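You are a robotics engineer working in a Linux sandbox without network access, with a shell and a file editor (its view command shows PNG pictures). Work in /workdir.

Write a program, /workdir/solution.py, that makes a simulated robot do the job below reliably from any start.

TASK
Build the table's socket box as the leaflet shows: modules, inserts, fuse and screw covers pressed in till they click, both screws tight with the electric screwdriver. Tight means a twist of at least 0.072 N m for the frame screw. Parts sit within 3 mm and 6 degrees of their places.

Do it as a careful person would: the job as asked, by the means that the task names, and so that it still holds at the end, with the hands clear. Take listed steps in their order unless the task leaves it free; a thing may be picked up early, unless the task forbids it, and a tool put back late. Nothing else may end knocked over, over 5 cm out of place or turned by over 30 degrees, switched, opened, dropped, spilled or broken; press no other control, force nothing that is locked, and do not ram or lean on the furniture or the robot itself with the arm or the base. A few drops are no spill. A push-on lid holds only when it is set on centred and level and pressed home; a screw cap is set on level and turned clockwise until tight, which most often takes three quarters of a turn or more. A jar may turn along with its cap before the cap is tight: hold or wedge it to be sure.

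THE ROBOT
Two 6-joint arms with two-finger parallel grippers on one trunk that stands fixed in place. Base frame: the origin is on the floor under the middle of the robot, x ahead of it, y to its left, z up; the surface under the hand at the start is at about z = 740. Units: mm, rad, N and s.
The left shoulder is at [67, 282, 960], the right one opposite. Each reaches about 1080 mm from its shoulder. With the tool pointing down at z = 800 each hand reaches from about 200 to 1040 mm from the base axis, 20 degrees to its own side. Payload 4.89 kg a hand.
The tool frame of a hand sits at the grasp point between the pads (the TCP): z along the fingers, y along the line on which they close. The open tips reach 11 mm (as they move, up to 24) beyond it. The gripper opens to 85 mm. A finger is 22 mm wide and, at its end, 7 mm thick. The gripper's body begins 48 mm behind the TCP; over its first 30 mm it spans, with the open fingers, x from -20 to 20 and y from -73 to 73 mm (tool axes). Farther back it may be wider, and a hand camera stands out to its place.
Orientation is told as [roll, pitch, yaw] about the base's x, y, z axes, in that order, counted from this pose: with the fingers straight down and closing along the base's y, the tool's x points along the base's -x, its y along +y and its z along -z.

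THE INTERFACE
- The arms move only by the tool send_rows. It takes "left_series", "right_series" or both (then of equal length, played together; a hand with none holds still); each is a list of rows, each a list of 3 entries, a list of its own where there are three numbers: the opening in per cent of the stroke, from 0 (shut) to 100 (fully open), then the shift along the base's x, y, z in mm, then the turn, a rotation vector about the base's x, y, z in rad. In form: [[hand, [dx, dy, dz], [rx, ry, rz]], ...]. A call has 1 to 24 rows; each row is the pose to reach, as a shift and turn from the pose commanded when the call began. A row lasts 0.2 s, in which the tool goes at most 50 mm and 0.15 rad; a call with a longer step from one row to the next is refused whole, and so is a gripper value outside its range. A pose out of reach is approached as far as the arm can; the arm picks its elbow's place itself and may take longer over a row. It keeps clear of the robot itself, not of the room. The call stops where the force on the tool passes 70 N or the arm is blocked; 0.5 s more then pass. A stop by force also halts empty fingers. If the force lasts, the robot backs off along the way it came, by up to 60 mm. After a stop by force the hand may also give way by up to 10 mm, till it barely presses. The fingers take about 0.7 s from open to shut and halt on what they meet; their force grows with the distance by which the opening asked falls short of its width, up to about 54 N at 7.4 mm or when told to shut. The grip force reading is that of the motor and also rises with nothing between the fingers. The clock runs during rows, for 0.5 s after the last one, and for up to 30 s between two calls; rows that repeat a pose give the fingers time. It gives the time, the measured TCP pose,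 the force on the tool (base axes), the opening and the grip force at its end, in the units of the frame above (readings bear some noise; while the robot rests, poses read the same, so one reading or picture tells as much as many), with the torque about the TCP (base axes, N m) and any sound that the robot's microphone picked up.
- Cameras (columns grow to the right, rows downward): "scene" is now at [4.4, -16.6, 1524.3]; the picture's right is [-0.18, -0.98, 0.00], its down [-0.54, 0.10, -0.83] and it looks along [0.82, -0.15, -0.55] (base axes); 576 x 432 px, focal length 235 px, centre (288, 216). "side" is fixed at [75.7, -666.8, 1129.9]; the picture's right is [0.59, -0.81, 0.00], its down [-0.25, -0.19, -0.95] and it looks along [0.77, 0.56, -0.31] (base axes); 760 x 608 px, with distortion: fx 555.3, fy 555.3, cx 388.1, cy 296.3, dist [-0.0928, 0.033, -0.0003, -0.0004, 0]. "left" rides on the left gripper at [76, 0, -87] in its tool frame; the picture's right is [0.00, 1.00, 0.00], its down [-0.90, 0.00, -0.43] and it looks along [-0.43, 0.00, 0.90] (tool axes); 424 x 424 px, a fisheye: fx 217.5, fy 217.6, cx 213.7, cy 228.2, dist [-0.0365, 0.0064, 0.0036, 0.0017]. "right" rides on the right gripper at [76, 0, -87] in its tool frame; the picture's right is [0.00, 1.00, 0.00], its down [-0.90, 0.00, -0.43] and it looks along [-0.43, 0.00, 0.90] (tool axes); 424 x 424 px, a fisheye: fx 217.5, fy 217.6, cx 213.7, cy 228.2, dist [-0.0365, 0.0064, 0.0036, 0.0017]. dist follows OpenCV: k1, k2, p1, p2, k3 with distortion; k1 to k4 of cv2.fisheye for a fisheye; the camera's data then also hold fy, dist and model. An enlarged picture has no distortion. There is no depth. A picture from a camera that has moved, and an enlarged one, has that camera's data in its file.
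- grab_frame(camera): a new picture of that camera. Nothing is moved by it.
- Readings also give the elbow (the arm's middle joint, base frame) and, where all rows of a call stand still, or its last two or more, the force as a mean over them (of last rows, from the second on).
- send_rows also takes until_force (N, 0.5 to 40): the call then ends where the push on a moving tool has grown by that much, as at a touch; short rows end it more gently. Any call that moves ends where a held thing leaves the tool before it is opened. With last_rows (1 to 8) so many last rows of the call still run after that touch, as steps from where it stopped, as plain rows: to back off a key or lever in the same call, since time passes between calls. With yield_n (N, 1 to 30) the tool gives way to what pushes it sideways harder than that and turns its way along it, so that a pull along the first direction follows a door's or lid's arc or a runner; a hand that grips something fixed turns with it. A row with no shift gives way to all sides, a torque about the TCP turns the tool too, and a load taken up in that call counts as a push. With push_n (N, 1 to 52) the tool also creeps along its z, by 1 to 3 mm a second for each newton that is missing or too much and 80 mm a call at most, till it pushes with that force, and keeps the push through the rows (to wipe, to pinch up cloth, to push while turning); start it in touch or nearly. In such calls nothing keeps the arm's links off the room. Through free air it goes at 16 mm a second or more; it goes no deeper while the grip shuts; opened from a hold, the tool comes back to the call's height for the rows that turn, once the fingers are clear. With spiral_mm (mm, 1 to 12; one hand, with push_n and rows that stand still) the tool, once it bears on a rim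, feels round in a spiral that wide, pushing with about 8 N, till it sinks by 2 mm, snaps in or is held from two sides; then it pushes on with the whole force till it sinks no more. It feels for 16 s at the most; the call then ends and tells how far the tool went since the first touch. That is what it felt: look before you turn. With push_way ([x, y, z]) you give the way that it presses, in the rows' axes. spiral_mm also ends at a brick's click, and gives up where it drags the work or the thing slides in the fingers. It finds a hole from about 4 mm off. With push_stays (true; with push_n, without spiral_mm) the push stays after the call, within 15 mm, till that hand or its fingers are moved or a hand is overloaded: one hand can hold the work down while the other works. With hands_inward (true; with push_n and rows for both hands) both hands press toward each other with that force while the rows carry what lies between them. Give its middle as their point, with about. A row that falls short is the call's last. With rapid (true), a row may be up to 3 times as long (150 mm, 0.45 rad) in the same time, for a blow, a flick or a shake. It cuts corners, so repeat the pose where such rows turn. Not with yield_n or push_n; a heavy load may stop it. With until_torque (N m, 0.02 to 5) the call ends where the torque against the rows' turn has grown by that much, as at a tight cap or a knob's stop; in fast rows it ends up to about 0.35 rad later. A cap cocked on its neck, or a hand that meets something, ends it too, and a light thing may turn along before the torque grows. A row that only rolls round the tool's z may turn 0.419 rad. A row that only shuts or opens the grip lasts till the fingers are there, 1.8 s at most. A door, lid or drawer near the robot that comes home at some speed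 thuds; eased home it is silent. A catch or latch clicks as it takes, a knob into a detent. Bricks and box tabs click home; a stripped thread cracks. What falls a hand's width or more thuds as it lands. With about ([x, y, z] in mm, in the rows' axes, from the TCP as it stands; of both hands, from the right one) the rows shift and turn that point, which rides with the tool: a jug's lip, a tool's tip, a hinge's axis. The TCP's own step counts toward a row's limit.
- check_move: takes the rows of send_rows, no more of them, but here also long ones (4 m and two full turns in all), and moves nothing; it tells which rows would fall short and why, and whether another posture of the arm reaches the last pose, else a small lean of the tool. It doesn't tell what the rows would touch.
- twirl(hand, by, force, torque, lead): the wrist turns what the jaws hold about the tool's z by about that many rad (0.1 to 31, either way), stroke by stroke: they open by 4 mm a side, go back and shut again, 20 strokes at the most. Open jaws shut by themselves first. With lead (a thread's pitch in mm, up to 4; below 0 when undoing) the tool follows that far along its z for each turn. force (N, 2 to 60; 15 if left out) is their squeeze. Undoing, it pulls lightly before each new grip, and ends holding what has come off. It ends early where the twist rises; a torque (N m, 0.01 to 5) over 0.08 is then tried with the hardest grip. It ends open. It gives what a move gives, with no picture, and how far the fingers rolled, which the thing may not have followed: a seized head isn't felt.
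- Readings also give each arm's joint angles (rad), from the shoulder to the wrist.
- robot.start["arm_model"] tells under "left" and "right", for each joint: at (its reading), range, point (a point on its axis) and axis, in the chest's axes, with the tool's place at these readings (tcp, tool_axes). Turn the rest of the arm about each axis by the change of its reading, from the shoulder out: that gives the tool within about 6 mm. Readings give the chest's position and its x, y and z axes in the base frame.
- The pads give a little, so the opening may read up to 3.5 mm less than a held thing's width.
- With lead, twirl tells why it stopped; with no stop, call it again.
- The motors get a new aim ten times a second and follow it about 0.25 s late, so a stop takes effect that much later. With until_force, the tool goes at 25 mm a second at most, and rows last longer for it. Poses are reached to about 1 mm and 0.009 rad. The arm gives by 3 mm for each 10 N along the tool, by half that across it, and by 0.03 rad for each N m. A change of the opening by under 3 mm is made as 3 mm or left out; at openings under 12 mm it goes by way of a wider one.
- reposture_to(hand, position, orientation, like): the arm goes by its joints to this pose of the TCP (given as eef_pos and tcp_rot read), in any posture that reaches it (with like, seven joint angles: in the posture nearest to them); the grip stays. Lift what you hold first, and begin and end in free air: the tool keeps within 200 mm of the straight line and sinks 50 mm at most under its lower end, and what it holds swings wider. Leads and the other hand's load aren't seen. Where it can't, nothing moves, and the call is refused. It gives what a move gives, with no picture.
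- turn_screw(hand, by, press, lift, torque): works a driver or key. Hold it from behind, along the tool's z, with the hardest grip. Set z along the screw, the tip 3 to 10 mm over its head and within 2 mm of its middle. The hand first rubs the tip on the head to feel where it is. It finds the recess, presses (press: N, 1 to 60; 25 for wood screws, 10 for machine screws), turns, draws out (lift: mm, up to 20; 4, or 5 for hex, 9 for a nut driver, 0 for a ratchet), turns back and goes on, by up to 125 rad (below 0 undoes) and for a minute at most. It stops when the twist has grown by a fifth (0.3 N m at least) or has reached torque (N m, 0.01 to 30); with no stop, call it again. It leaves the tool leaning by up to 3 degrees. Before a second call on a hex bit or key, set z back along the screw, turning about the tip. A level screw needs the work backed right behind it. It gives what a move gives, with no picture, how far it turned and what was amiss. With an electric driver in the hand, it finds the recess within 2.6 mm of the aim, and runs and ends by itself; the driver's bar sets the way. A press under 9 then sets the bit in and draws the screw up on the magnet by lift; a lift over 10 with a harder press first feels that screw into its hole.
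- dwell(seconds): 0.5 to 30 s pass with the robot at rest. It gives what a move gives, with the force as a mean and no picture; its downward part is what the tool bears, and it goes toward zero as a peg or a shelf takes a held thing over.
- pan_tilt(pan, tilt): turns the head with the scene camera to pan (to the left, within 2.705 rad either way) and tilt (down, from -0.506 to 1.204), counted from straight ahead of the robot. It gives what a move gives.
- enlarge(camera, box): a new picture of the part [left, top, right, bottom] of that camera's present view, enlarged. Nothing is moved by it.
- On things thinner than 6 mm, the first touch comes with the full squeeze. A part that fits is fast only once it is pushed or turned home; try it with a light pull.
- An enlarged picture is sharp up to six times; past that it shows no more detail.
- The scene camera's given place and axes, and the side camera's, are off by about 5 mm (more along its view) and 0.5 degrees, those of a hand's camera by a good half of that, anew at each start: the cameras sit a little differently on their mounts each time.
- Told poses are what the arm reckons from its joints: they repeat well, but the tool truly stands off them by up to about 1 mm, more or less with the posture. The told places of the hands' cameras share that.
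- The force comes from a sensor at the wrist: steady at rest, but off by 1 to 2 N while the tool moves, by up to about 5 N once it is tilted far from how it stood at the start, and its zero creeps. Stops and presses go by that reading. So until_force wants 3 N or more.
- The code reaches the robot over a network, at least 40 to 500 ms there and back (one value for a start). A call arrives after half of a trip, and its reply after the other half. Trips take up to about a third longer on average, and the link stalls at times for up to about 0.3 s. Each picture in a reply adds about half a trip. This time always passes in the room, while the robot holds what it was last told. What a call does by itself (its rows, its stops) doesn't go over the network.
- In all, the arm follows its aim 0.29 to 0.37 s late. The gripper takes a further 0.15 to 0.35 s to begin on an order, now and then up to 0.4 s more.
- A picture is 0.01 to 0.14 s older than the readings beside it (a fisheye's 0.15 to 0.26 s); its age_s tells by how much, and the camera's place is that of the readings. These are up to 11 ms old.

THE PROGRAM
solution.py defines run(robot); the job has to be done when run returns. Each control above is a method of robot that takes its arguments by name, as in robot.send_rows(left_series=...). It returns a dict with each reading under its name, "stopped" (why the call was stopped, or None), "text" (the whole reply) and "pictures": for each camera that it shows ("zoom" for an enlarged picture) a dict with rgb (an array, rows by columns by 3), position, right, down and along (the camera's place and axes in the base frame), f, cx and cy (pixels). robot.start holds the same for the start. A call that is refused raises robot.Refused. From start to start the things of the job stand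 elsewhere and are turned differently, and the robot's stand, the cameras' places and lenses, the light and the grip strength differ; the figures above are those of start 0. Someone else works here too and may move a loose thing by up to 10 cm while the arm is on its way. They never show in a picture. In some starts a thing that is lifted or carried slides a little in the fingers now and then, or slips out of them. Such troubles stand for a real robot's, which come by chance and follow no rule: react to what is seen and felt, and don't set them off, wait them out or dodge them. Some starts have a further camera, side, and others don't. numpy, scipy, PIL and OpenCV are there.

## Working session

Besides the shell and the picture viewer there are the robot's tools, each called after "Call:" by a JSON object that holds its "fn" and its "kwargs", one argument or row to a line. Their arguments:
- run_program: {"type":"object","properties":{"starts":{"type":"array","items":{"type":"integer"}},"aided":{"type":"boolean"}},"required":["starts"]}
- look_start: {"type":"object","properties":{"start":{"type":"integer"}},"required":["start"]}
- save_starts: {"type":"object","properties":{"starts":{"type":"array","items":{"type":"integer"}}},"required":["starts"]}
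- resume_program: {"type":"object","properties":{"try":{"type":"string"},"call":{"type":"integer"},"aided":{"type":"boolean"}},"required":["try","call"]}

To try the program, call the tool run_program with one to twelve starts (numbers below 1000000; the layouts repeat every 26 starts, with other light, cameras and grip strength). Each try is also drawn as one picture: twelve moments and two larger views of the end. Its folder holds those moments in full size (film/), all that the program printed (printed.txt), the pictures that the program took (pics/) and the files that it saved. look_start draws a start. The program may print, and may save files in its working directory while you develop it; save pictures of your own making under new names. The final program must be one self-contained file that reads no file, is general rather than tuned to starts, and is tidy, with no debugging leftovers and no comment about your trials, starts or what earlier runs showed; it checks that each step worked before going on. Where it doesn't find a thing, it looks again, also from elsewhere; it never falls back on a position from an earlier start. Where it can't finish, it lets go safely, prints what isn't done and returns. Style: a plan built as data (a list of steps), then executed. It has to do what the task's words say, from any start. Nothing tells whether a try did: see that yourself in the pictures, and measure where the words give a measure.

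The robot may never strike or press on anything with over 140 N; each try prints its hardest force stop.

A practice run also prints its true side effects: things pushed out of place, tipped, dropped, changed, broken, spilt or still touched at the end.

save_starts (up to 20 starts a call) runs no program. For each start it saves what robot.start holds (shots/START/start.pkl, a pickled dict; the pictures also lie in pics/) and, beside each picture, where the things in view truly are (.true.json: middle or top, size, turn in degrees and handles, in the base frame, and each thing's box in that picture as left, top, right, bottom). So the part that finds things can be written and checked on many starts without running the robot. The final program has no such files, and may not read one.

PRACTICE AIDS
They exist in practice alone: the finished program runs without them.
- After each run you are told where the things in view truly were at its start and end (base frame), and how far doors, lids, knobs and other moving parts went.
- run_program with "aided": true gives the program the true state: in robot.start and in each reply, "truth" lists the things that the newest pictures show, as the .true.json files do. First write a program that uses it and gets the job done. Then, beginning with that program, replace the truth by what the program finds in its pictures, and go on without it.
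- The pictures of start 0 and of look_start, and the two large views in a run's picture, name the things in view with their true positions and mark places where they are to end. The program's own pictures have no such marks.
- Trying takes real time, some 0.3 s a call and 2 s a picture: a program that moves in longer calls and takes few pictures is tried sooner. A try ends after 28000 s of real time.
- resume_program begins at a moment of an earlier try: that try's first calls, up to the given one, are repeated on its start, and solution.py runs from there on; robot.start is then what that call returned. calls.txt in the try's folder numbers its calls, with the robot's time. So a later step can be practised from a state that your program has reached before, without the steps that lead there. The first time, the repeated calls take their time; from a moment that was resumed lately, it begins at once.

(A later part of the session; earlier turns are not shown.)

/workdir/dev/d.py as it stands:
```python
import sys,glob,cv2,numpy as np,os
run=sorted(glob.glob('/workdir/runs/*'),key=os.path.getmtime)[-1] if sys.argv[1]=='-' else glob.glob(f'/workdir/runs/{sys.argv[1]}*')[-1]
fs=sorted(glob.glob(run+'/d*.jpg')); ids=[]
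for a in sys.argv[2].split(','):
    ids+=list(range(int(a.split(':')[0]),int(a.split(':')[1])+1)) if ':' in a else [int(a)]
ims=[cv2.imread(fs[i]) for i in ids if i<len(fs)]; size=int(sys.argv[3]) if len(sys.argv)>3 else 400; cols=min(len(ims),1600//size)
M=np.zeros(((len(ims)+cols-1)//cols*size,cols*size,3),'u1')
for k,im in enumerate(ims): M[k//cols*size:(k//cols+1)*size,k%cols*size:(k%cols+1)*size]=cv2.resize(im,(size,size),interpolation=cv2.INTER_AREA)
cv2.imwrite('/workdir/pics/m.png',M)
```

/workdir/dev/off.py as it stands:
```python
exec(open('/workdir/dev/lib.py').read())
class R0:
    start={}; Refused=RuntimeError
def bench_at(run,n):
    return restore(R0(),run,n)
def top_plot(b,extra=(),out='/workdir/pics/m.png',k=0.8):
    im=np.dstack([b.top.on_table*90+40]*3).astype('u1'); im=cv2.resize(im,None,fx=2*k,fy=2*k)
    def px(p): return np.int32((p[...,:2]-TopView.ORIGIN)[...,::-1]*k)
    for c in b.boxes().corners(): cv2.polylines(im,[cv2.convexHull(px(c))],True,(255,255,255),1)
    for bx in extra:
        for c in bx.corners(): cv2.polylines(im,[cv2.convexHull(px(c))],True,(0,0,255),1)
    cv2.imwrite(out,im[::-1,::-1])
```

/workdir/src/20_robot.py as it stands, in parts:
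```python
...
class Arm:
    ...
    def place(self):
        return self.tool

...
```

```bash
cd /workdir; grep -v '^      ' runs/050_start5/trace.txt | cut -c1-150 | grep -v 'take: \|line up\|confirm'
```

```text
ck 199 7 fit carrier the grey carrier
  #0 inspect grey carrier 0.80 lead 5.0 [-0.6 -0.  -0.1] true-est [0.2 0.1 0.1] tilt 0/0
  #1 inspect blue insert 0.68 lead 0.8 [ 3.1 -0.1 -0.5] true-est [ 0.  -0.8 -0. ] tilt 90/90
  #2 round blue insert 0.71 lead 4.1 [ 2.7  0.3 -0.4] true-est [ 0.4 -1.2 -0.1] tilt 90/90
blue insert: r w17 0>0 c4.0 via [670. 200.] z0
  #7 held 0.86 [0.  0.1 0.1] 0.0 true-est [1.8 0.2 0.4] tilt 91/90
  set down True 0.2
  #8 inspect blue insert 0.91 lead 5.0 [-0.2 -0.  -0.8] true-est [0.9 0.2 0.3] tilt 90/89
blue insert: l w17 60>-30 c2.5
  #10 held 0.93 [0.2 0.2 0.2] 0.0 true-est [-0.7 -0.4  0.2] tilt 1/0
  in: touched True sunk 0.5 of 10.9 force [-0.  0. -1.] 
  push 0: sunk 8.6 moved [-0.2 -0.6 -8.1]  
  nip left w17 stands 3.10 face -0.2
  #13 held 0.82 [ 0.4 -0.1  0.3] -0.0 true-est [0.1 0.5 1. ] tilt 0/0
  set down True -0.4
  #14 inspect grey carrier 0.90 lead 5.0 [-0.6  0.1 -0.1] true-est [-0.3  0.3  0.1] tilt 0/1
grey carrier: l w45 15>15 c0.3
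  #16 held 0.81 [ 0.2 -0.   0.2] 0.0 true-est [-0.4  1.4 -0.2] tilt 1/0
  in: touched True sunk 12.7 of 27.0 force [-0. -1.  0.] 
  press right lean 0: first 18.9, at 40 N -0.9 [-10.  -1.  38.] heard: snap
ck 306 8 fit carrier the beige carrier
  #18 inspect beige carrier 0.96 lead 5.0 [ 0.1  0.6 -0.5] true-est [-0.7 -0.4  0.5] tilt 0/0
bring near beige carrier 960 > 835 at [862. 360.] cost 13
  #19 inspect beige carrier 0.96 lead 5.0 [-0.3 -0.4 -1. ] true-est [-0.3  0.   1. ] tilt 0/1
beige carrier: l w45 15>15 c0.2
  #21 held 0.67 [-0.  -0.   0.1] -0.1 true-est [ 0.4 -0.2  0.2] tilt 0/0
  set down True 0.4
  #22 inspect beige carrier 0.97 lead 5.0 [-0.6  0.   0.1] true-est [ 0.5 -0.  -0.1] tilt 0/0
  #23 inspect purple insert 0.91 lead 5.0 [ 1.4  0.2 -1. ] true-est [ 0.6 -0.3  0.5] tilt 90/90
purple insert: r w17 -30>60 c2.8 via [ 638. -216.] z1
  #25 held 0.92 [-0.8  0.1  0.1] 0.2 true-est [ 0.2 -1.3 -1.2] tilt 1/0
  set down True 1.0
  #26 inspect purple insert 0.88 lead 5.0 [-1.  -0.1  0.6] true-est [ 1.1 -0.9 -0.6] tilt 0/1
purple insert: l w17 0>0 c0.1
  #28 held 0.96 [ 0.   0.1 -0.1] 0.0 true-est [-0.  -0.2  0.8] tilt 1/0
  in: touched True sunk 1.2 of 15.3 force [-1.  1.  2.] 
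  push 0: sunk 6.3 moved [-0.2 -0.1 -5.1]  
  nip left w17 stands 2.90 face -0.2
  #31 held 0.88 [0.1 0.  0.4] -0.1 true-est [-0.7  0.5  1.3] tilt 1/0
  set down True -0.7
  #32 inspect beige carrier 0.95 lead 5.0 [ 0.5 -0.1 -0.9] true-est [-1.1  0.6  0.9] tilt 0/0
beige carrier: l w45 15>15 c0.6
  #34 held 0.78 [-0.2  0.   0.1] -0.1 true-est [-0.7  0.2 -0.1] tilt 0/0
  in: touched True sunk 13.0 of 17.1 force [-0.  1. -0.] 
  press right lean 0: first 18.0, at 30 N -0.9 [-8. -2. 28.] heard: snap
ck 419 9 fit in the fuse
  #36 inspect fuse 0.83 lead 1.9 [ 1.2  0.6 -0. ] true-est [ 0.3 -1.8  0. ] tilt 90/90
fuse: r w12 60>-30 c2.3
  #38 held 0.60 [0.4 0.  0.3] -0.0 true-est [ 1.  -0.6  0.7] tilt 1/0
  base 0.73 [-0.3  0.1 -0. ]
  #40 held 0.60 [0. 0. 0.] -0.0 true-est [ 0.7 -0.8  0.5] tilt 1/0
  base 0.76 [ 0.  0. -0.]
  in: touched True sunk 2.5 of 9.1 force [ 1.  1. -0.] 
  push 0: sunk 8.4 moved [-0.7 -0.2 -5.9]  
  press right lean 15: first 13.7, at 30 N 0.2 [-2. -3. 30.] heard: snap
ck 452 10 fit in the blue insert
  #42 inspect blue insert 0.75 lead 4.8 [-2.2  0.2 -0. ] true-est [2.2 0.3 0. ] tilt 0/1
blue insert: r w15 0>0 c0.1
found blue insert 0.75 [776.  60. 747.]
  #44 inspect blue insert 0.51 lead 2.2 [ 5.3  1.1 -0.2] true-est [-4.2 -4.6  3.7] tilt 90/90
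  #45 round blue insert 0.50 lead 0.5 [ 4.1 -4.   0.5] true-est [-2.9  0.5  3. ] tilt 90/90
found blue insert 0.76 [778.  57. 749.]
  #49 inspect blue insert 0.53 lead 1.5 [ 1.3 -3.7  0. ] true-est [-2.5  3.8  2.5] tilt 90/90
  #50 round blue insert 0.51 lead 0.3 [ 1.8 -3.6 -1. ] true-est [-3.1  3.6  3.5] tilt 90/90
found blue insert 0.76 [779.  55. 748.]
  #54 inspect blue insert 0.43 lead 1.6 [3.4 2.7 0.1] true-est [-5.  -0.6  3.4] tilt 90/90
  #55 round blue insert 0.46 lead 0.3 [1.  2.5 0.3] true-est [-2.6 -0.4  3.2] tilt 90/90
ck 587 end
```

```bash
cd /workdir; python3 dev/d.py 050_start5 44:48,42,43 400; grep -A14 '#43 confirm' runs/050_start5/trace.txt | cut -c1-200
```

```text
  #43 confirm blue insert 0.82 [ 1.  -0.2 -0.7]
      r n2 d[ 1.   0.1 -0.7] at [653.1 231.9 796.1] err [ 0.2   0.13 -0.02] [-2. -2.  1.] F[0. 0. 1.] w22.8   
      r n12 d[  0.    0.  -15.5] at [653.4 231.6 780.6] err [ 0.47 -0.19 -0.01] [-1. -2.  1.] F[1. 0. 1.] w22.8 {'until_force': 4}  
  take: touched None floor 16.0 force [1. 0. 1.]
      r n1 d[0. 0. 0.] at [653.5 231.6 780.7] err [ 0.49 -0.16  0.09] [-1. -2.  1.] F[1. 0. 1.] w14.4   
  take: width 14.4 force [1. 0. 1.] seat [-0.   0.7  0.1]
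      r n3 d[ 0.  0. 10.] at [653.6 231.7 790.5] err [ 0.51 -0.03 -0.13] [ 1. -2.  1.] F[ 0.  1. -0.] w14.4   
      r n14 d[ 145.7 -326.8   70. ] at [729.9  59.6 860.7] err [-6.8970e+01  1.5466e+02  9.0000e-02] [  1.   2. 625.] F[1. 0. 1.] w0.0  stopped in row 9 (right hand): the held thing left the tool; the
      r n1 d[0. 0. 0.] at [729.8  60.1 860.6] err [-0.1  0.5 -0.1] [-1.  2. -0.] F[1. 0. 1.] w0.0   
      r n4 d[ 0.  0. 30.] at [729.8  59.9 890.5] err [-0.05  0.05 -0.15] [-1.  1. -0.] F[1. 1. 0.] w0.0   
      l n2 d[0. 0. 0.] at [ 460.3  449.8 1050. ] err [ 0.32 -0.16 -0.06] [ 3.  3. -2.] F[-1.  1.  1.] w53.6   
      r n1 d[0. 0. 0.] at [729.8  59.9 890.4] err [-0.03  0.03 -0.2 ] [-0.  1. -0.] F[1. 1. 0.] w85.2   
      r n16 d[  40.2 -579.9  144.4] at [ 770.  -520.4 1035.2] err [ 0.  -0.4  0.2] [-2. -4. -0.] F[1. 0. 0.] w85.2   
      r n6 d[  0.  208.1  -0. ] at [ 769.7 -312.3 1035.2] err [-0.3 -0.3  0.2] [-4. -2. -0.] F[ 0. -0.  0.] w85.2   
      r n6 d[  0. 208.  -0.] at [ 770.1 -104.2 1034.7] err [ 0.1 -0.2 -0.3] [2. 0. 0.] F[ 1. -0.  1.] w85.2   
```

View /workdir/pics/m.png

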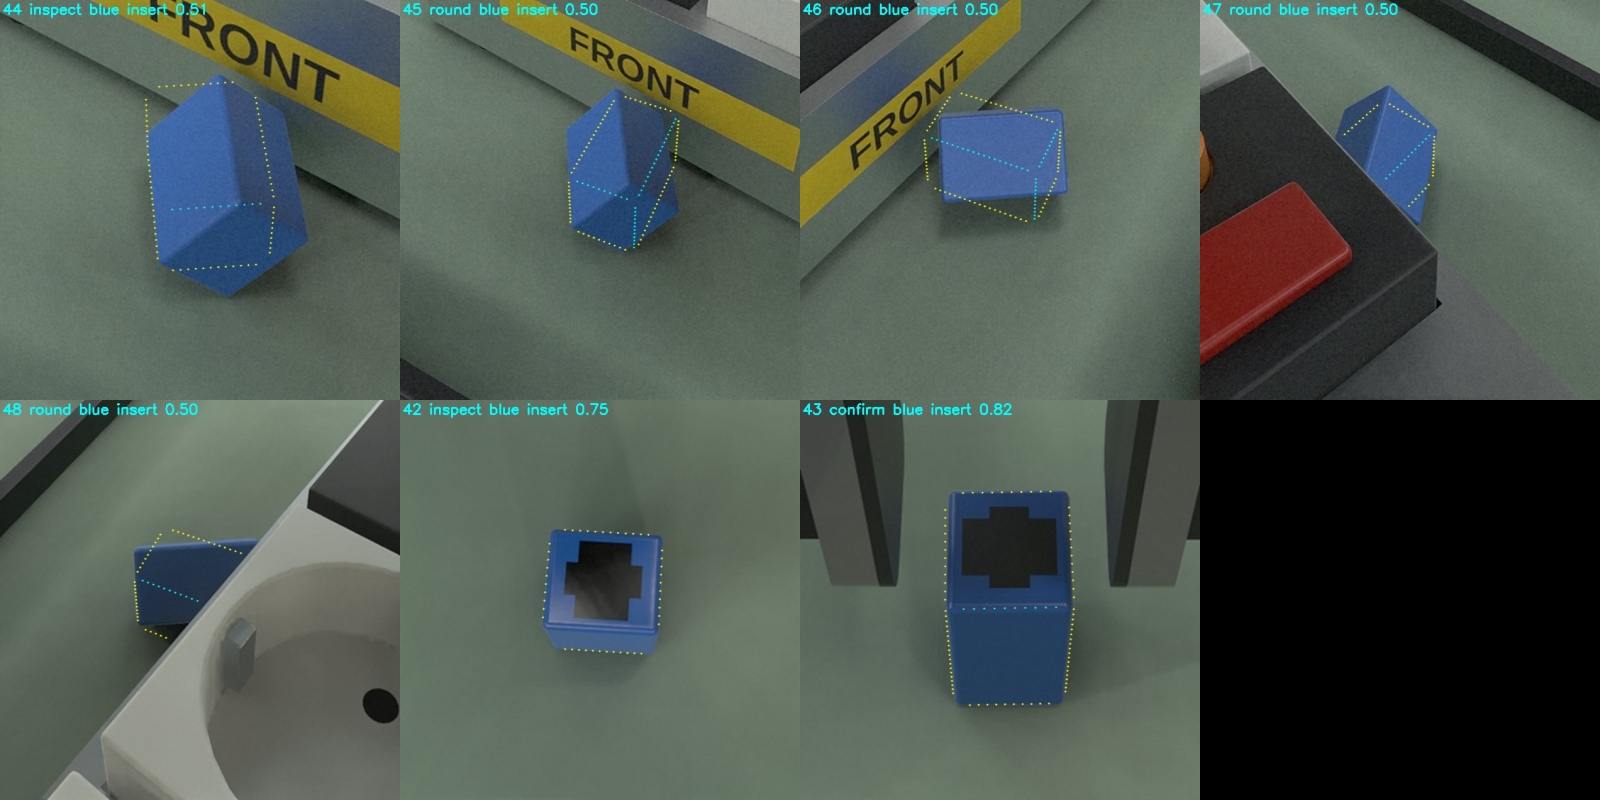

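```bash
cd /workdir; cat > dev/t39.py <<'EOF'
exec(open('/workdir/dev/off.py').read())
b=bench_at('047_start0',34)
top_plot(b,k=0.7)
print({n:t.place[:2,3].round().tolist() for n,t in b.things.items()})
EOF
python3 dev/t39.py
```

```text
{'leaflet': [1085.0, 4.0], 'stand': [1038.0, -340.0], 'driver': [1038.0, -340.0], 'housing': [987.0, -76.0], 'frame': [738.0, -15.0], 'block': [873.0, -340.0], 'switch': [883.0, 391.0], 'mains 1': [743.0, 227.0], 'mains 2': [977.0, 241.0], 'charger': [860.0, 145.0], 'grey carrier': [883.0, 302.0], 'beige carrier': [830.0, 58.0], 'inlet': [834.0, -59.0], 'grommet': [756.0, -572.0], 'fuse': [739.0, -307.0], 'blue insert': [720.0, -269.0], 'yellow insert': [763.0, -361.0], 'purple insert': [851.0, -435.0], 'green insert': [732.0, -471.0], 'cover 1': [902.0, -100.0], 'cover 2': [936.0, -381.0], 'screw 1': [689.0, -449.0], 'screw 2': [932.0, -551.0]}
```

View /workdir/pics/m.png

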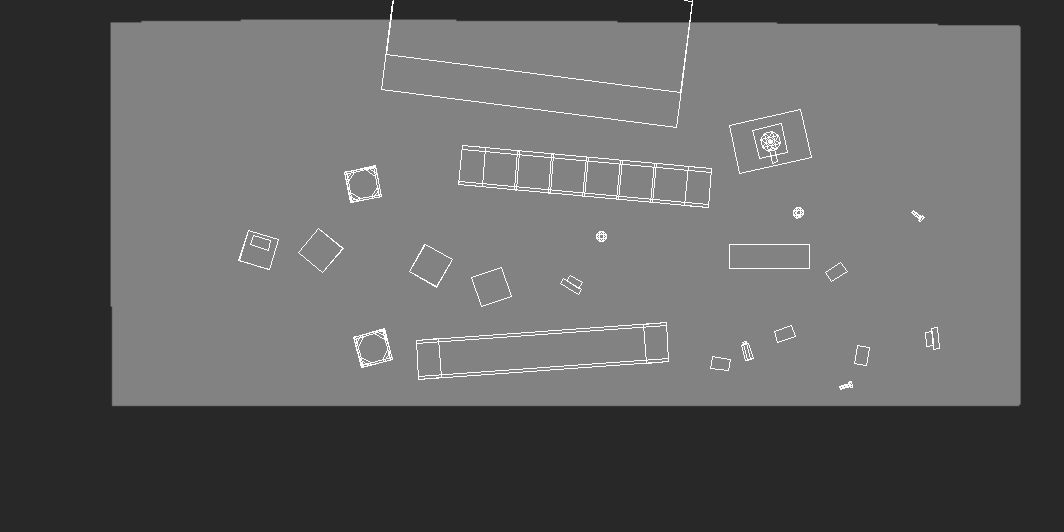

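```bash
cd /workdir; wc -l src/*.py; cat src/70_skills.py
```

```text
    71 src/05_dev.py
    92 src/10_geometry.py
   243 src/20_robot.py
   212 src/30_shapes.py
   286 src/35_parts.py
   431 src/40_vision.py
    78 src/50_motion.py
   235 src/55_bench.py
   170 src/60_grasp.py
   447 src/70_skills.py
    73 src/80_plan.py
  2338 total


# ----------------------------------------------------------------------------
# Handling: taking things, setting them down and lining them up
# ----------------------------------------------------------------------------

HOVER = 6.0     # how high a part waits over its place while the camera lines it up


def highest(boxes):
    return boxes.corners()[..., 2].max()


def grips(opening, width):
    """Whether the fingers have shut on something of this width."""
    return abs(opening + 0.3 - width) < 1.2 + 0.02 * width


def photos_of(arm, thing, point, radius):
    """Pictures of a thing at the hand: of what lies round this point of it, or if it is large, of all that shows."""
    if thing.kind.shape.size < 100:
        return [arm.photo(point_of(thing.place, point), radius)]
    return [arm.photo(point_of(arm.tool, (x, 0, 25)), 70) for x in (0, 85)]


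def take(bench, thing, move):
    """Takes the thing in the planned grasp and lifts it clear."""
    arm, grasp, shape = bench.arms[move.side], move.grasp, thing.kind.shape
    thing.put(move.source, thing.base)
    tool = thing.place @ grasp.tools
    hover = highest(bench.whole(thing).boxes.moved(thing.place)) + HOVER - balls_floor(tool, grasp_balls(grasp.widths))
    bench.spread(arm, grasp.widths + SPARE)
    bench.travel(arm, shifted(tool, hover * Z))
    bench.confirm(thing, photos_of(arm, thing, shape.middle, shape.size / 2 + 8))
    tool = thing.place @ grasp.tools
    arm.reach(shifted(tool, hover * Z))
    floor = balls_floor(tool, hand_balls(grasp.widths + SPARE)) - TABLE
    met = arm.touch(hover + (floor + 6) * (floor < 5), force=4)
    note(f"  take: touched {met and round(met + floor - tool[2, 3], 1)} floor {floor:.1f} force {arm.force.round(0)}", 2)
    if floor < 5 and met and abs(met + floor - tool[2, 3]) < 2:     # so near the table, its touch tells the height best
        thing.put(shifted(thing.place, (met + floor - tool[2, 3]) * Z))
        arm.reach(thing.place @ grasp.tools)
    elif met or floor < 5:
        raise Trouble(f"the fingers did not get down to the {thing.name}")
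    width = arm.grip(0)
    note(f"  take: width {width:.1f} force {arm.force.round(0)} seat {(inverse(arm.tool) @ thing.place - inverse(grasp.tools))[:3, 3].round(1)}", 2)
    if not grips(width, grasp.widths):
        thing.upset = True
        arm.grip(grasp.widths + SPARE)
        raise Trouble(f"the fingers missed the {thing.name}")
    lift = 10 + (thing.kind.sink if thing.base else 0)
    thing.base, thing.seat, arm.held = arm, inverse(grasp.tools), thing
    arm.rise(lift, 5)


def see_held(bench, arm, pictures):
    """Finds how the held thing sits between the fingers, in which it may have slid."""
    thing = arm.held
    shape, views, before = bench.whole(thing), [View(picture, bench.boxes(thing)) for picture in pictures], thing.place
    place, support = locate_held(shape, before, views)
    note(f"  #{shot(f'held {thing.name} {support:.2f}', views[-1], shape, before, place)} held {support:.2f} {((place - before)[:3, 3] @ arm.tool[:3, :3]).round(1)} {np.degrees(turn_vector(place[:3, :3] @ before[:3, :3].T) @ arm.tool[:3, 1]):.1f} {true_of(arm, thing, place)}", 1 + (support > thing.kind.seen + 0.1 and gap(place, before)[0] < 1.5))
    if support < thing.kind.seen - 0.15:
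        raise Trouble(f"the {thing.name} does not show between the fingers")
    thing.put(place, arm)


def let_go(bench, arm, base=None):
    thing, balls = arm.held, grasp_balls(round(arm.opening))
    thing.put(thing.place, base)
    arm.held = None
    arm.grip(arm.opening + SPARE)
    arm.rise(highest(bench.whole(thing).boxes.moved(thing.place)) + 2 * HOVER - balls_floor(arm.tool, balls))


def set_down(bench, arm, target):
    """Stands the held thing on the table."""
    thing, over, shape = arm.held, shifted(target, 10 * Z), arm.held.kind.shape
    bench.travel(arm, over @ inverse(thing.seat))
    with suppress(Trouble):
        see_held(bench, arm, photos_of(arm, thing, shape.middle, shape.size / 2 + 10))
    arm.reach(over @ inverse(thing.seat), 5)
    touched = arm.feel(20, 1.2)
    note(f"  set down {touched} {thing.place[2, 3] - target[2, 3]:.1f}", 2)
    if not touched:
        raise Trouble(f"the {thing.name} did not come down on the table")
    let_go(bench, arm)
    thing.put(thing.kind.rested(thing.place))


def shove(bench, thing):
    """Pushes a thing that lies too near others to be gripped out into the open, with the shut fingers."""
    boxes, balls, body = bench.boxes(thing), hand_balls(0), thing.kind.shape.boxes.moved(thing.place).points(8)
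    middle, best = body.mean(0), (np.inf, None)
    for way in heading(np.radians(np.arange(0, 360, 15))):
        path = np.arange(0, 200, 10)[:, None] * way
        passing = boxes.distance(body + path[:, None]).min(1)
        path = path[np.minimum.accumulate(passing) > min(passing[0], 3) - 1.5]
        room = np.minimum(boxes.distance(middle + path + 20 * Z), bench.top.inland(middle + path))
        steps = np.argmax(room - 0.15 * path @ way)
        axes = leanings()[np.abs(np.sin(2 * np.arccos((leanings()[:, :, 1] @ way).clip(-1, 1)))) < 0.1]
        hands = balls[:, :3] @ axes.swapaxes(1, 2)
        floors = (hands[..., 2] - balls[:, 3]).min(1)
        low = hands[..., 2] - balls[:, 3] - floors[:, None] < body[:, 2].max() - TABLE
        back = np.where(low, hands @ way + balls[:, 3], -99).max(1) + ((middle - body) @ way).max() + 3
        aside = np.cross(way, Z)
        tools = pose(middle * (1, 1, 0) + (TABLE + 1.5 - floors)[:, None] * Z - back[:, None] * way
                     - (tip_length(0) * axes[:, :, 2] @ aside)[:, None] * aside, axes)
        for side in SIDES if steps else ():
            costs = pose_costs(side, shifted(tools, path[:steps + 1, None]), balls, boxes).max(0)
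            costs += (0.15 * path[steps] @ way - room[steps]) / 20
            best = min(best, (costs.min(), (side, tools[costs.argmin()], path[steps])), key=lambda pair: pair[0])
    if best[1] is None:
        raise Trouble(f"no hand gets at the {thing.name}")
    side, tool, shift = best[1]
    note(f"shove {thing.name} {side} {shift.round(0)} cost {best[0]:.2f}")
    arm, hover = bench.arms[side], body[:, 2].max() - TABLE + HOVER
    bench.spread(arm, 0)
    bench.travel(arm, shifted(tool, hover * Z))
    if arm.touch(hover + 8, force=4) is None or arm.tool[2, 3] > tool[2, 3] + 1:
        raise Trouble(f"the fingers did not get down beside the {thing.name}")
    arm.rise(1)
    arm.line(shifted(arm.aim, shift + 3 * unit(shift)), 5, until_force=10)
    thing.put(shifted(thing.place, (arm.tool - tool)[:3, 3] * (1, 1, 0) - 3 * unit(shift)))
    arm.reach(shifted(arm.aim, -3 * unit(shift)))
    arm.rise(hover + HOVER)


def fetch(bench, thing, goal):
    """Gets the thing into a hand that can bring it to the goal; gives that arm and the goal for it."""
    if isinstance(thing.base, Arm):
        return thing.base, goal
    for _ in range(5):
        if thing.base is None:
            bench.inspect(thing)
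        move = plan_move(bench, thing, goal) or plan_move(bench, thing, goal, 6)
        if move is None:
            shove(bench, thing)
            continue
        note(f"{thing.name}: {describe(move)}")
        arm = bench.arms[move.side]
        take(bench, thing, move)
        if move.arrives:
            return arm, move.target
        set_down(bench, arm, move.target)
    raise Trouble(f"the {thing.name} can't be brought to its place")


def bring_near(bench, thing, limit):
    """If an arm has to stretch farther than the limit for some part of the thing, it is set down nearer."""
    def farthest(places):
        points = np.abs(apply(places, thing.kind.shape.boxes.points(40))[..., :2])
        return np.linalg.norm(points - np.abs(ARM_BASE[:2]), axis=-1).max(-1)

    bench.inspect(thing)
    if farthest(thing.place) < limit:
        return
    places, room = free_places(bench, thing, [UPRIGHT], np.arange(-2, 3) * 0.1)
    costs = (np.maximum(farthest(places) - (limit - 70), 0) + 2 * np.maximum(35 - room, 0)
             + 0.1 * np.linalg.norm((places - thing.place)[..., :3, 3], axis=-1) + np.where(room < 10, np.inf, 0))
    goal = places[np.unravel_index(costs.argmin(), costs.shape)]
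    note(f"bring near {thing.name} {farthest(thing.place):.0f} > {farthest(goal):.0f} at {goal[:2, 3]} cost {costs.min():.0f}")
    if np.isfinite(costs.min()) and farthest(goal) < farthest(thing.place):
        set_down(bench, *fetch(bench, thing, goal))
        bench.inspect(thing)


def choose_place(bench, housing):
    bring_near(bench, housing, 965)


def line_up(bench, arm, base, seat):
    """Holds the thing at this seat on the base, by what the hand's camera shows of both."""
    thing, root, shape = arm.held, base.root, arm.held.kind.shape
    bench.travel(arm, base.place @ seat @ inverse(thing.seat))
    for _ in range(4):
        pictures = photos_of(arm, thing, -thing.kind.height(UPRIGHT) * Z, shape.size / 2 + 22)
        see_held(bench, arm, pictures)
        bench.confirm(root, pictures, 4.0)
        if base is not root:
            sights = [(View(pictures[0], bench.boxes(base)), bench.whole(base))]
            place, support = fit(sights, base.place, firmness(Z, 0.3, 0.5 / base.kind.shape.size, 0.05, 0.001), (5, 3, 2))
            note(f"  base {support:.2f} {(place - base.place)[:3, 3].round(1)}", 2)
            base.put(place, base.base)
        distance, angle = gap(base.place @ seat, thing.place)
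        note(f"  line up {(base.place @ seat - thing.place)[:3, 3].round(2)} {angle:.3f}", 2)
        arm.reach(base.place @ seat @ inverse(thing.seat))
        if distance < 1.5 and angle < 0.02:
            return


def aim_bit(bench, arm, base, seat):
    """Holds the driver at this seat on the base. Its body hides the bit from the hand's camera,
    so a touch beside the place tells the bit's height, and the head's camera the rest."""
    driver, root, ground, target = arm.held, base.root, base.base or base, base.place @ seat
    aside = math.copysign(13, (inverse(ground.place) @ target)[0, 3]) * ground.place[:3, 0]
    bench.travel(arm, shifted(target, aside + HOVER * Z) @ inverse(driver.seat))
    if arm.touch(35) is None:
        raise Trouble(f"the bit does not meet the {ground.name}")
    error = highest(ground.kind.shape.boxes.moved(ground.place)) - driver.place[2, 3]
    note(f"  bit height {error:.1f}")
    driver.put(shifted(driver.place, error * Z), arm)
    arm.reach(shifted(target, aside) @ inverse(driver.seat))
    arm.reach(target @ inverse(driver.seat))
    picture = bench.head.photo(target[:3, 3] + 20 * Z, arm)
    view = View(picture, bench.boxes(root))
    place, score = locate(bench.whole(root), root.place, [view], 24, 0.02, lift=0.1)
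    note(f"  #{shot(f'head {root.name} {score:.2f}', view, bench.whole(root), root.place, place)} head {root.name} {score:.2f} {(place - root.place)[:3, 3].round(1)}", 1 + (score > 0.6))
    picture.place = shifted(picture.place, (target - place @ inverse(root.place) @ target)[:3, 3])
    place, support = locate(driver.kind.shape, driver.place, [View(picture)], 10, 0, lift=0.1)
    note(f"  #{shot(f'head driver {support:.2f}', View(picture), driver.kind.shape, driver.place, place)} head driver {support:.2f} {(place - driver.place)[:3, 3].round(1)} {(1000 * turn_vector(place[:3, :3] @ driver.place[:3, :3].T)).round(0)}", 1)
    if min(score, support) < 0.4:
        raise Trouble(f"the driver and the {root.name} don't show together")
    driver.put(shifted(driver.place, (place - driver.place)[:3, 3]), arm)
    arm.reach(target @ inverse(driver.seat))


# ----------------------------------------------------------------------------
# Assembling: putting parts in, pressing them home and driving the screws
# ----------------------------------------------------------------------------

def put_in(bench, thing, base, seat):
    """Puts the thing into its place on the base, as far as it goes lightly."""
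    kind = thing.kind
    if thing.base is base:
        return
    goal = shifted(base.place @ seat, (kind.sink - kind.guided) * Z)
    arm, target = fetch(bench, thing, goal)
    seat = seat @ inverse(goal) @ target
    (aim_bit if thing.name == "driver" else line_up)(bench, arm, base, shifted(seat, (kind.sink + HOVER) * Z))

    def sunk():
        return kind.sink - (inverse(base.place @ seat) @ thing.place)[2, 3]

    depths = np.arange(1, kind.sink - sunk() + 2, 0.5)
    room = clearance(arm.side, shifted(arm.tool, -depths[:, None] * Z), grasp_balls(round(arm.opening)), bench.boxes(thing))
    deepest = sunk() + depths[np.argmax(np.append(room, 0) < 1) - 1]
    arm.heard = ""
    touched = arm.feel(deepest - sunk())
    note(f"  in: touched {touched} sunk {sunk():.1f} of {deepest:.1f} force {arm.force.round(0)} {arm.heard}")
    stalls = 0
    while sunk() < max(0.6 * kind.guided - 1.5, kind.guided - 7):
        if stalls == 2:
            raise Trouble(f"the {thing.name} does not go in")
        before = arm.tool
        arm.push(8, **({"spiral_mm": 3} if stalls else {}))
        stalls += before[2, 3] - arm.tool[2, 3] < 1
        note(f"  push {stalls}: sunk {sunk():.1f} moved {(arm.tool - before)[:3, 3].round(1)} {(arm.stopped or '')[30:60]} {arm.heard}")
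    thing.clicked = "snap" in arm.heard
    standing = shifted(seat, (kind.sink - sunk()) * Z)
    base.root.put(shifted(base.root.place, (thing.place - base.place @ standing)[:3, 3] * (1, 1, 0)))
    let_go(bench, arm, base)
    thing.seat = standing if kind.tops else seat


def finger_on(bench, thing, point):
    """An arm and its pose for pressing with the finger tips on this point of the thing."""
    balls, axes = hand_balls(thing.kind.pressing), thing.place[:3, :3] @ leanings()
    tips = balls[:28, :3] @ axes.swapaxes(1, 2)
    low = tips[..., 2] < tips[..., 2].min(1, keepdims=True) + 0.5
    touch = (tips * low[..., None]).sum(1) / low.sum(1)[:, None] - 1.5 * Z
    tools = pose(point_of(thing.place, point) - touch, axes)
    square = np.abs(leanings()[:, :2, 1]).max(1) > 0.99
    costs = {arm: pose_costs(side, shifted(tools, 2.5 * Z), balls, bench.boxes(), 2) + np.where(square, 0, np.inf)
             + 0.1 * (arm.aim[0, 3] < 500) + 0.05 * np.abs(Posture(side, tools).roll - Posture(side, arm.aim).roll)
             for side, arm in bench.arms.items()}
    arm = min(costs, key=lambda arm: costs[arm].min())
    if not np.isfinite(costs[arm].min()):
        raise Trouble(f"no finger gets to the {thing.name}")
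    return arm, tools[costs[arm].argmin()]


def press(bench, thing, seat):
    """Presses the thing home with the finger tips, ever harder, till it clicks or is down."""
    kind, standing = thing.kind, thing.seat[2, 3] - seat[2, 3]
    home = shifted(thing.seat, -standing * Z)
    for point in kind.tops:
        thing.seat = home
        arm, tool = finger_on(bench, thing, point)
        thing.seat = shifted(home, standing * Z)
        over = highest(kind.shape.boxes.moved(thing.place)) + HOVER - point_of(thing.base.place @ home, point)[2]
        bench.spread(arm, kind.pressing)
        bench.travel(arm, shifted(tool, over * Z))
        arm.heard = ""
        touched = arm.feel(over + 6)
        height = first = arm.tool[2, 3] - tool[2, 3]
        for force in (20, 30, 40, 52) if touched else ():
            arm.push(force)
            height = arm.tool[2, 3] - tool[2, 3]
            thing.clicked |= "snap" in arm.heard
            if height < 1.5 and (thing.clicked or not kind.clicks):
                break
        note(f"  press {arm.side} lean {np.degrees(np.arccos(-tool[2, 2])):.0f}: first {first:.1f}, at {touched and force} N {height:.1f} {arm.force.round(0)} {arm.heard}")
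        arm.reach(shifted(tool, over * Z))
        if not touched:
            thing.lose()
            raise Trouble(f"the {thing.name} is not in its place")
        if height > 2.2 or kind.clicks and not thing.clicked:
            raise Trouble(f"the {thing.name} does not go home")
    thing.seat = home


def fit_in(bench, thing, base, seat):
    put_in(bench, thing, base, seat)
    press(bench, thing, seat)


def nip(bench, insert):
    """Takes an insert that lies loose in a pocket by its top edge, with the finger tips on the carrier's face.

    Gives the arm, and how far the insert stood out of the pocket.
    """
    carrier, options = insert.base, []
    spot, rim = insert.seat[:3, 3] * (1, 1, 0), carrier.kind.tops[0]
    for side, hold, sign in itertools.product(SIDES, insert.kind.holds[:2], (1, -1)):
        seat = pose(spot + rim + tip_length(hold.width) * Z, tool_axes(sign * hold.closing, -Z))
        cost = pose_costs(side, shifted(carrier.place @ seat, 3 * Z)[None], grasp_balls(hold.width), bench.boxes(insert))[0]
        options.append((cost + 0.2 * hold.closing[0] + 0.2 * (bench.arms[side].aim[0, 3] < 500), side, hold.width, seat))
    cost, side, width, seat = min(options, key=lambda option: option[0])
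    if not np.isfinite(cost):
        raise Trouble(f"no hand gets at the {insert.name}")
    arm, over = bench.arms[side], insert.seat[2, 3] + insert.kind.tops[0][2] - rim[2] + HOVER
    bench.spread(arm, 0)
    bench.travel(arm, shifted(carrier.place @ seat, over * Z))
    insert.seat = pose(spot + rim + CATCH * Z - insert.kind.tops[0], insert.seat[:3, :3])
    bench.confirm(carrier, photos_of(arm, carrier, rim, 40))
    for _ in range(3):
        levels = []
        for opening in (0, width + 5):
            arm.reach(shifted(carrier.place @ seat, over * Z))
            arm.grip(opening)
            levels.append((arm.touch(over + 5, 1.0) or np.nan) - tip_length(arm.opening))
        height, over = levels[0] - levels[1], CATCH + HOVER
        note(f"  nip {side} w{width} stands {height:.2f} face {levels[1] - point_of(carrier.place, rim)[2]:.1f}")
        if not height > 1.5:
            insert.lose()
            raise Trouble(f"the {insert.name} is not in the {carrier.name}")
        if grips(arm.grip(0), width):
            insert.put(arm.tool @ inverse(seat) @ shifted(insert.seat, (height - CATCH) * Z), arm)
            arm.held = insert
            if arm.line(shifted(arm.aim, (insert.kind.sink + HOVER) * Z), 4) and grips(arm.opening, width):
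                return arm, height
            insert.base, insert.seat, arm.held = carrier, pose(spot + rim + CATCH * Z - insert.kind.tops[0]), None
            arm.grip(width + 5)
    raise Trouble(f"the {insert.name} does not come out of the {carrier.name}")


def find_left_pocket(bench, carrier):
    """Tells the carrier's pockets apart, which look alike: an insert comes to rest higher in its own, on the catch."""
    insert = bench[LEFT_INSERTS[carrier.name]]
    if insert.base is not carrier:
        bring_near(bench, carrier, 905)
    put_in(bench, insert, carrier, pose((-POCKET_X, 0, 12)))
    arm, height = nip(bench, insert)
    carrier.put(carrier.place @ carrier.kind.alike()[int(height < CATCH)])
    carrier.keyed = 0.2 < abs(height - CATCH) < 1.5
    set_down(bench, arm, nearest_stop(bench, arm))
    if not carrier.keyed:
        raise Trouble(f"the pockets of the {carrier.name} can't be told apart")


def fit_carrier(bench, carrier, base, seat):
    if not carrier.keyed:
        find_left_pocket(bench, carrier)
    fit_in(bench, carrier, base, seat)


# Where the bit feels for a screw's recess; the head's camera tells least about the way ahead.
SEARCH = [(x, y, 0) for y in (0, 1.5, -1.5) for x in (0, -2, 2, -4, 4, -6, 6)[:5 if y else 7]]


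def driver_over(screw):
    """The driver's poses over the screw's head, at every heading."""
    return pose(point_of(screw.place, (0, 0, 9.5 + HOVER))) @ screw.kind.alike()


def take_driver(bench, driver):
    """Takes the driver from its stand, in a grasp with which the arm gets to both screws."""
    grasps, boxes = grasps_of(driver.kind), bench.boxes(driver)
    stages = [driver.place[None], shifted(driver.place, driver.kind.sink * Z)[None]]
    stages += [driver_over(bench[name]) for name in ("screw 1", "screw 2")]
    costs = {side: grasps.costs * 4 + sum(grasp_costs(side, places, grasps, boxes).min(0) for places in stages)
             for side in SIDES}
    side = min(costs, key=lambda side: costs[side].min())
    if not np.isfinite(costs[side].min()):
        raise Trouble("no arm gets both to the driver and to the screws")
    move = Move(side, grasps[costs[side].argmin()], driver.place, driver.place, True, costs[side].min())
    note(f"driver: {describe(move)}")
    take(bench, driver, move)


def draw_out(arm, free_force, free_torque):
    """Lifts the bit out of a screw. The twist that is left clamps it there, so the hand yields to that while it pulls lightly."""
    lowest = arm.tool[2, 3]
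    for k in range(30):
        pull, twist = (free_force - arm.force)[2], (arm.torque - free_torque)[2]
        note(f"    draw {arm.tool[2, 3] - lowest:.1f} pull {pull:.1f} twist {twist:.2f}", 2)
        if arm.tool[2, 3] > lowest + RECESS and pull < 2.5:
            return
        lift, spin = np.clip(0.45 * (4.5 + k / 10 - pull), -1, 5), np.clip(0.025 * twist, -0.008, 0.008)
        arm.line(twisted(arm.aim, np.concatenate([lift * Z, spin * Z]), arm.aim[:3, 3]))
    raise Trouble("the bit sticks in the screw")


def tighten(bench, screw, base, seat):
    """Presses the driver's bit into the screw. That starts the motor, and its clutch clicks once the screw is tight."""
    driver = bench["driver"]
    if not isinstance(driver.base, Arm):
        take_driver(bench, driver)
    arm, places = driver.base, driver_over(screw)
    tools = places @ inverse(driver.seat)
    costs = (pose_costs(arm.side, tools, grasp_balls(round(arm.opening)), bench.boxes(driver))
             + 0.1 * np.abs(Posture(arm.side, tools).roll - Posture(arm.side, arm.aim).roll))
    hover = inverse(screw.place) @ places[costs.argmin()]
    aim_bit(bench, arm, screw, hover)
    aimed, head = arm.aim, point_of(screw.place, (0, 0, 9.5))[2]
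    for nudge in SEARCH:
        arm.reach(shifted(aimed, nudge))
        arm.heard, free = "", (arm.force, arm.torque)
        at = (driver.place - screw.place)[:2, 3]
        arm.touch(HOVER + 13, 0.8)
        depth = head - driver.place[2, 3]
        for k in range(5 if 1 < depth < 7.3 else 0):
            arm.push(12, rows=8)
            if "click" in arm.heard:
                break
        height = driver.place[2, 3] - point_of(base.place @ seat, (0, 0, 9.5 - RECESS))[2]
        note(f"  tighten nudge {nudge} at {at.round(1)} depth {depth:.1f} height {height:.1f} {arm.heard} {arm.force}")
        draw_out(arm, *free)
        arm.reach(shifted(aimed, nudge))
        if "click" in arm.heard and abs(height) < 2.5:
            screw.seat = shifted(screw.seat, (seat - screw.seat)[2, 3] * Z)
            return
    raise Trouble(f"the {screw.name} does not tighten")


def empty_hand(bench, arm):
    """Lifts the hand out of a trouble, and puts down what it still holds."""
    thing = arm.held
    if thing and arm.grip(0) < min(hold.width for hold in thing.kind.holds) / 2:
        arm.held = None
        thing.lose()
    with suppress(Trouble):
        arm.rise(30 if arm.tool[2, 3] < TABLE + 150 else 0)
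    if arm.held is bench["driver"]:
        put_in(bench, arm.held, bench["stand"], DRIVER_SEAT)
    elif arm.held:
        set_down(bench, arm, nearest_stop(bench, arm))
```

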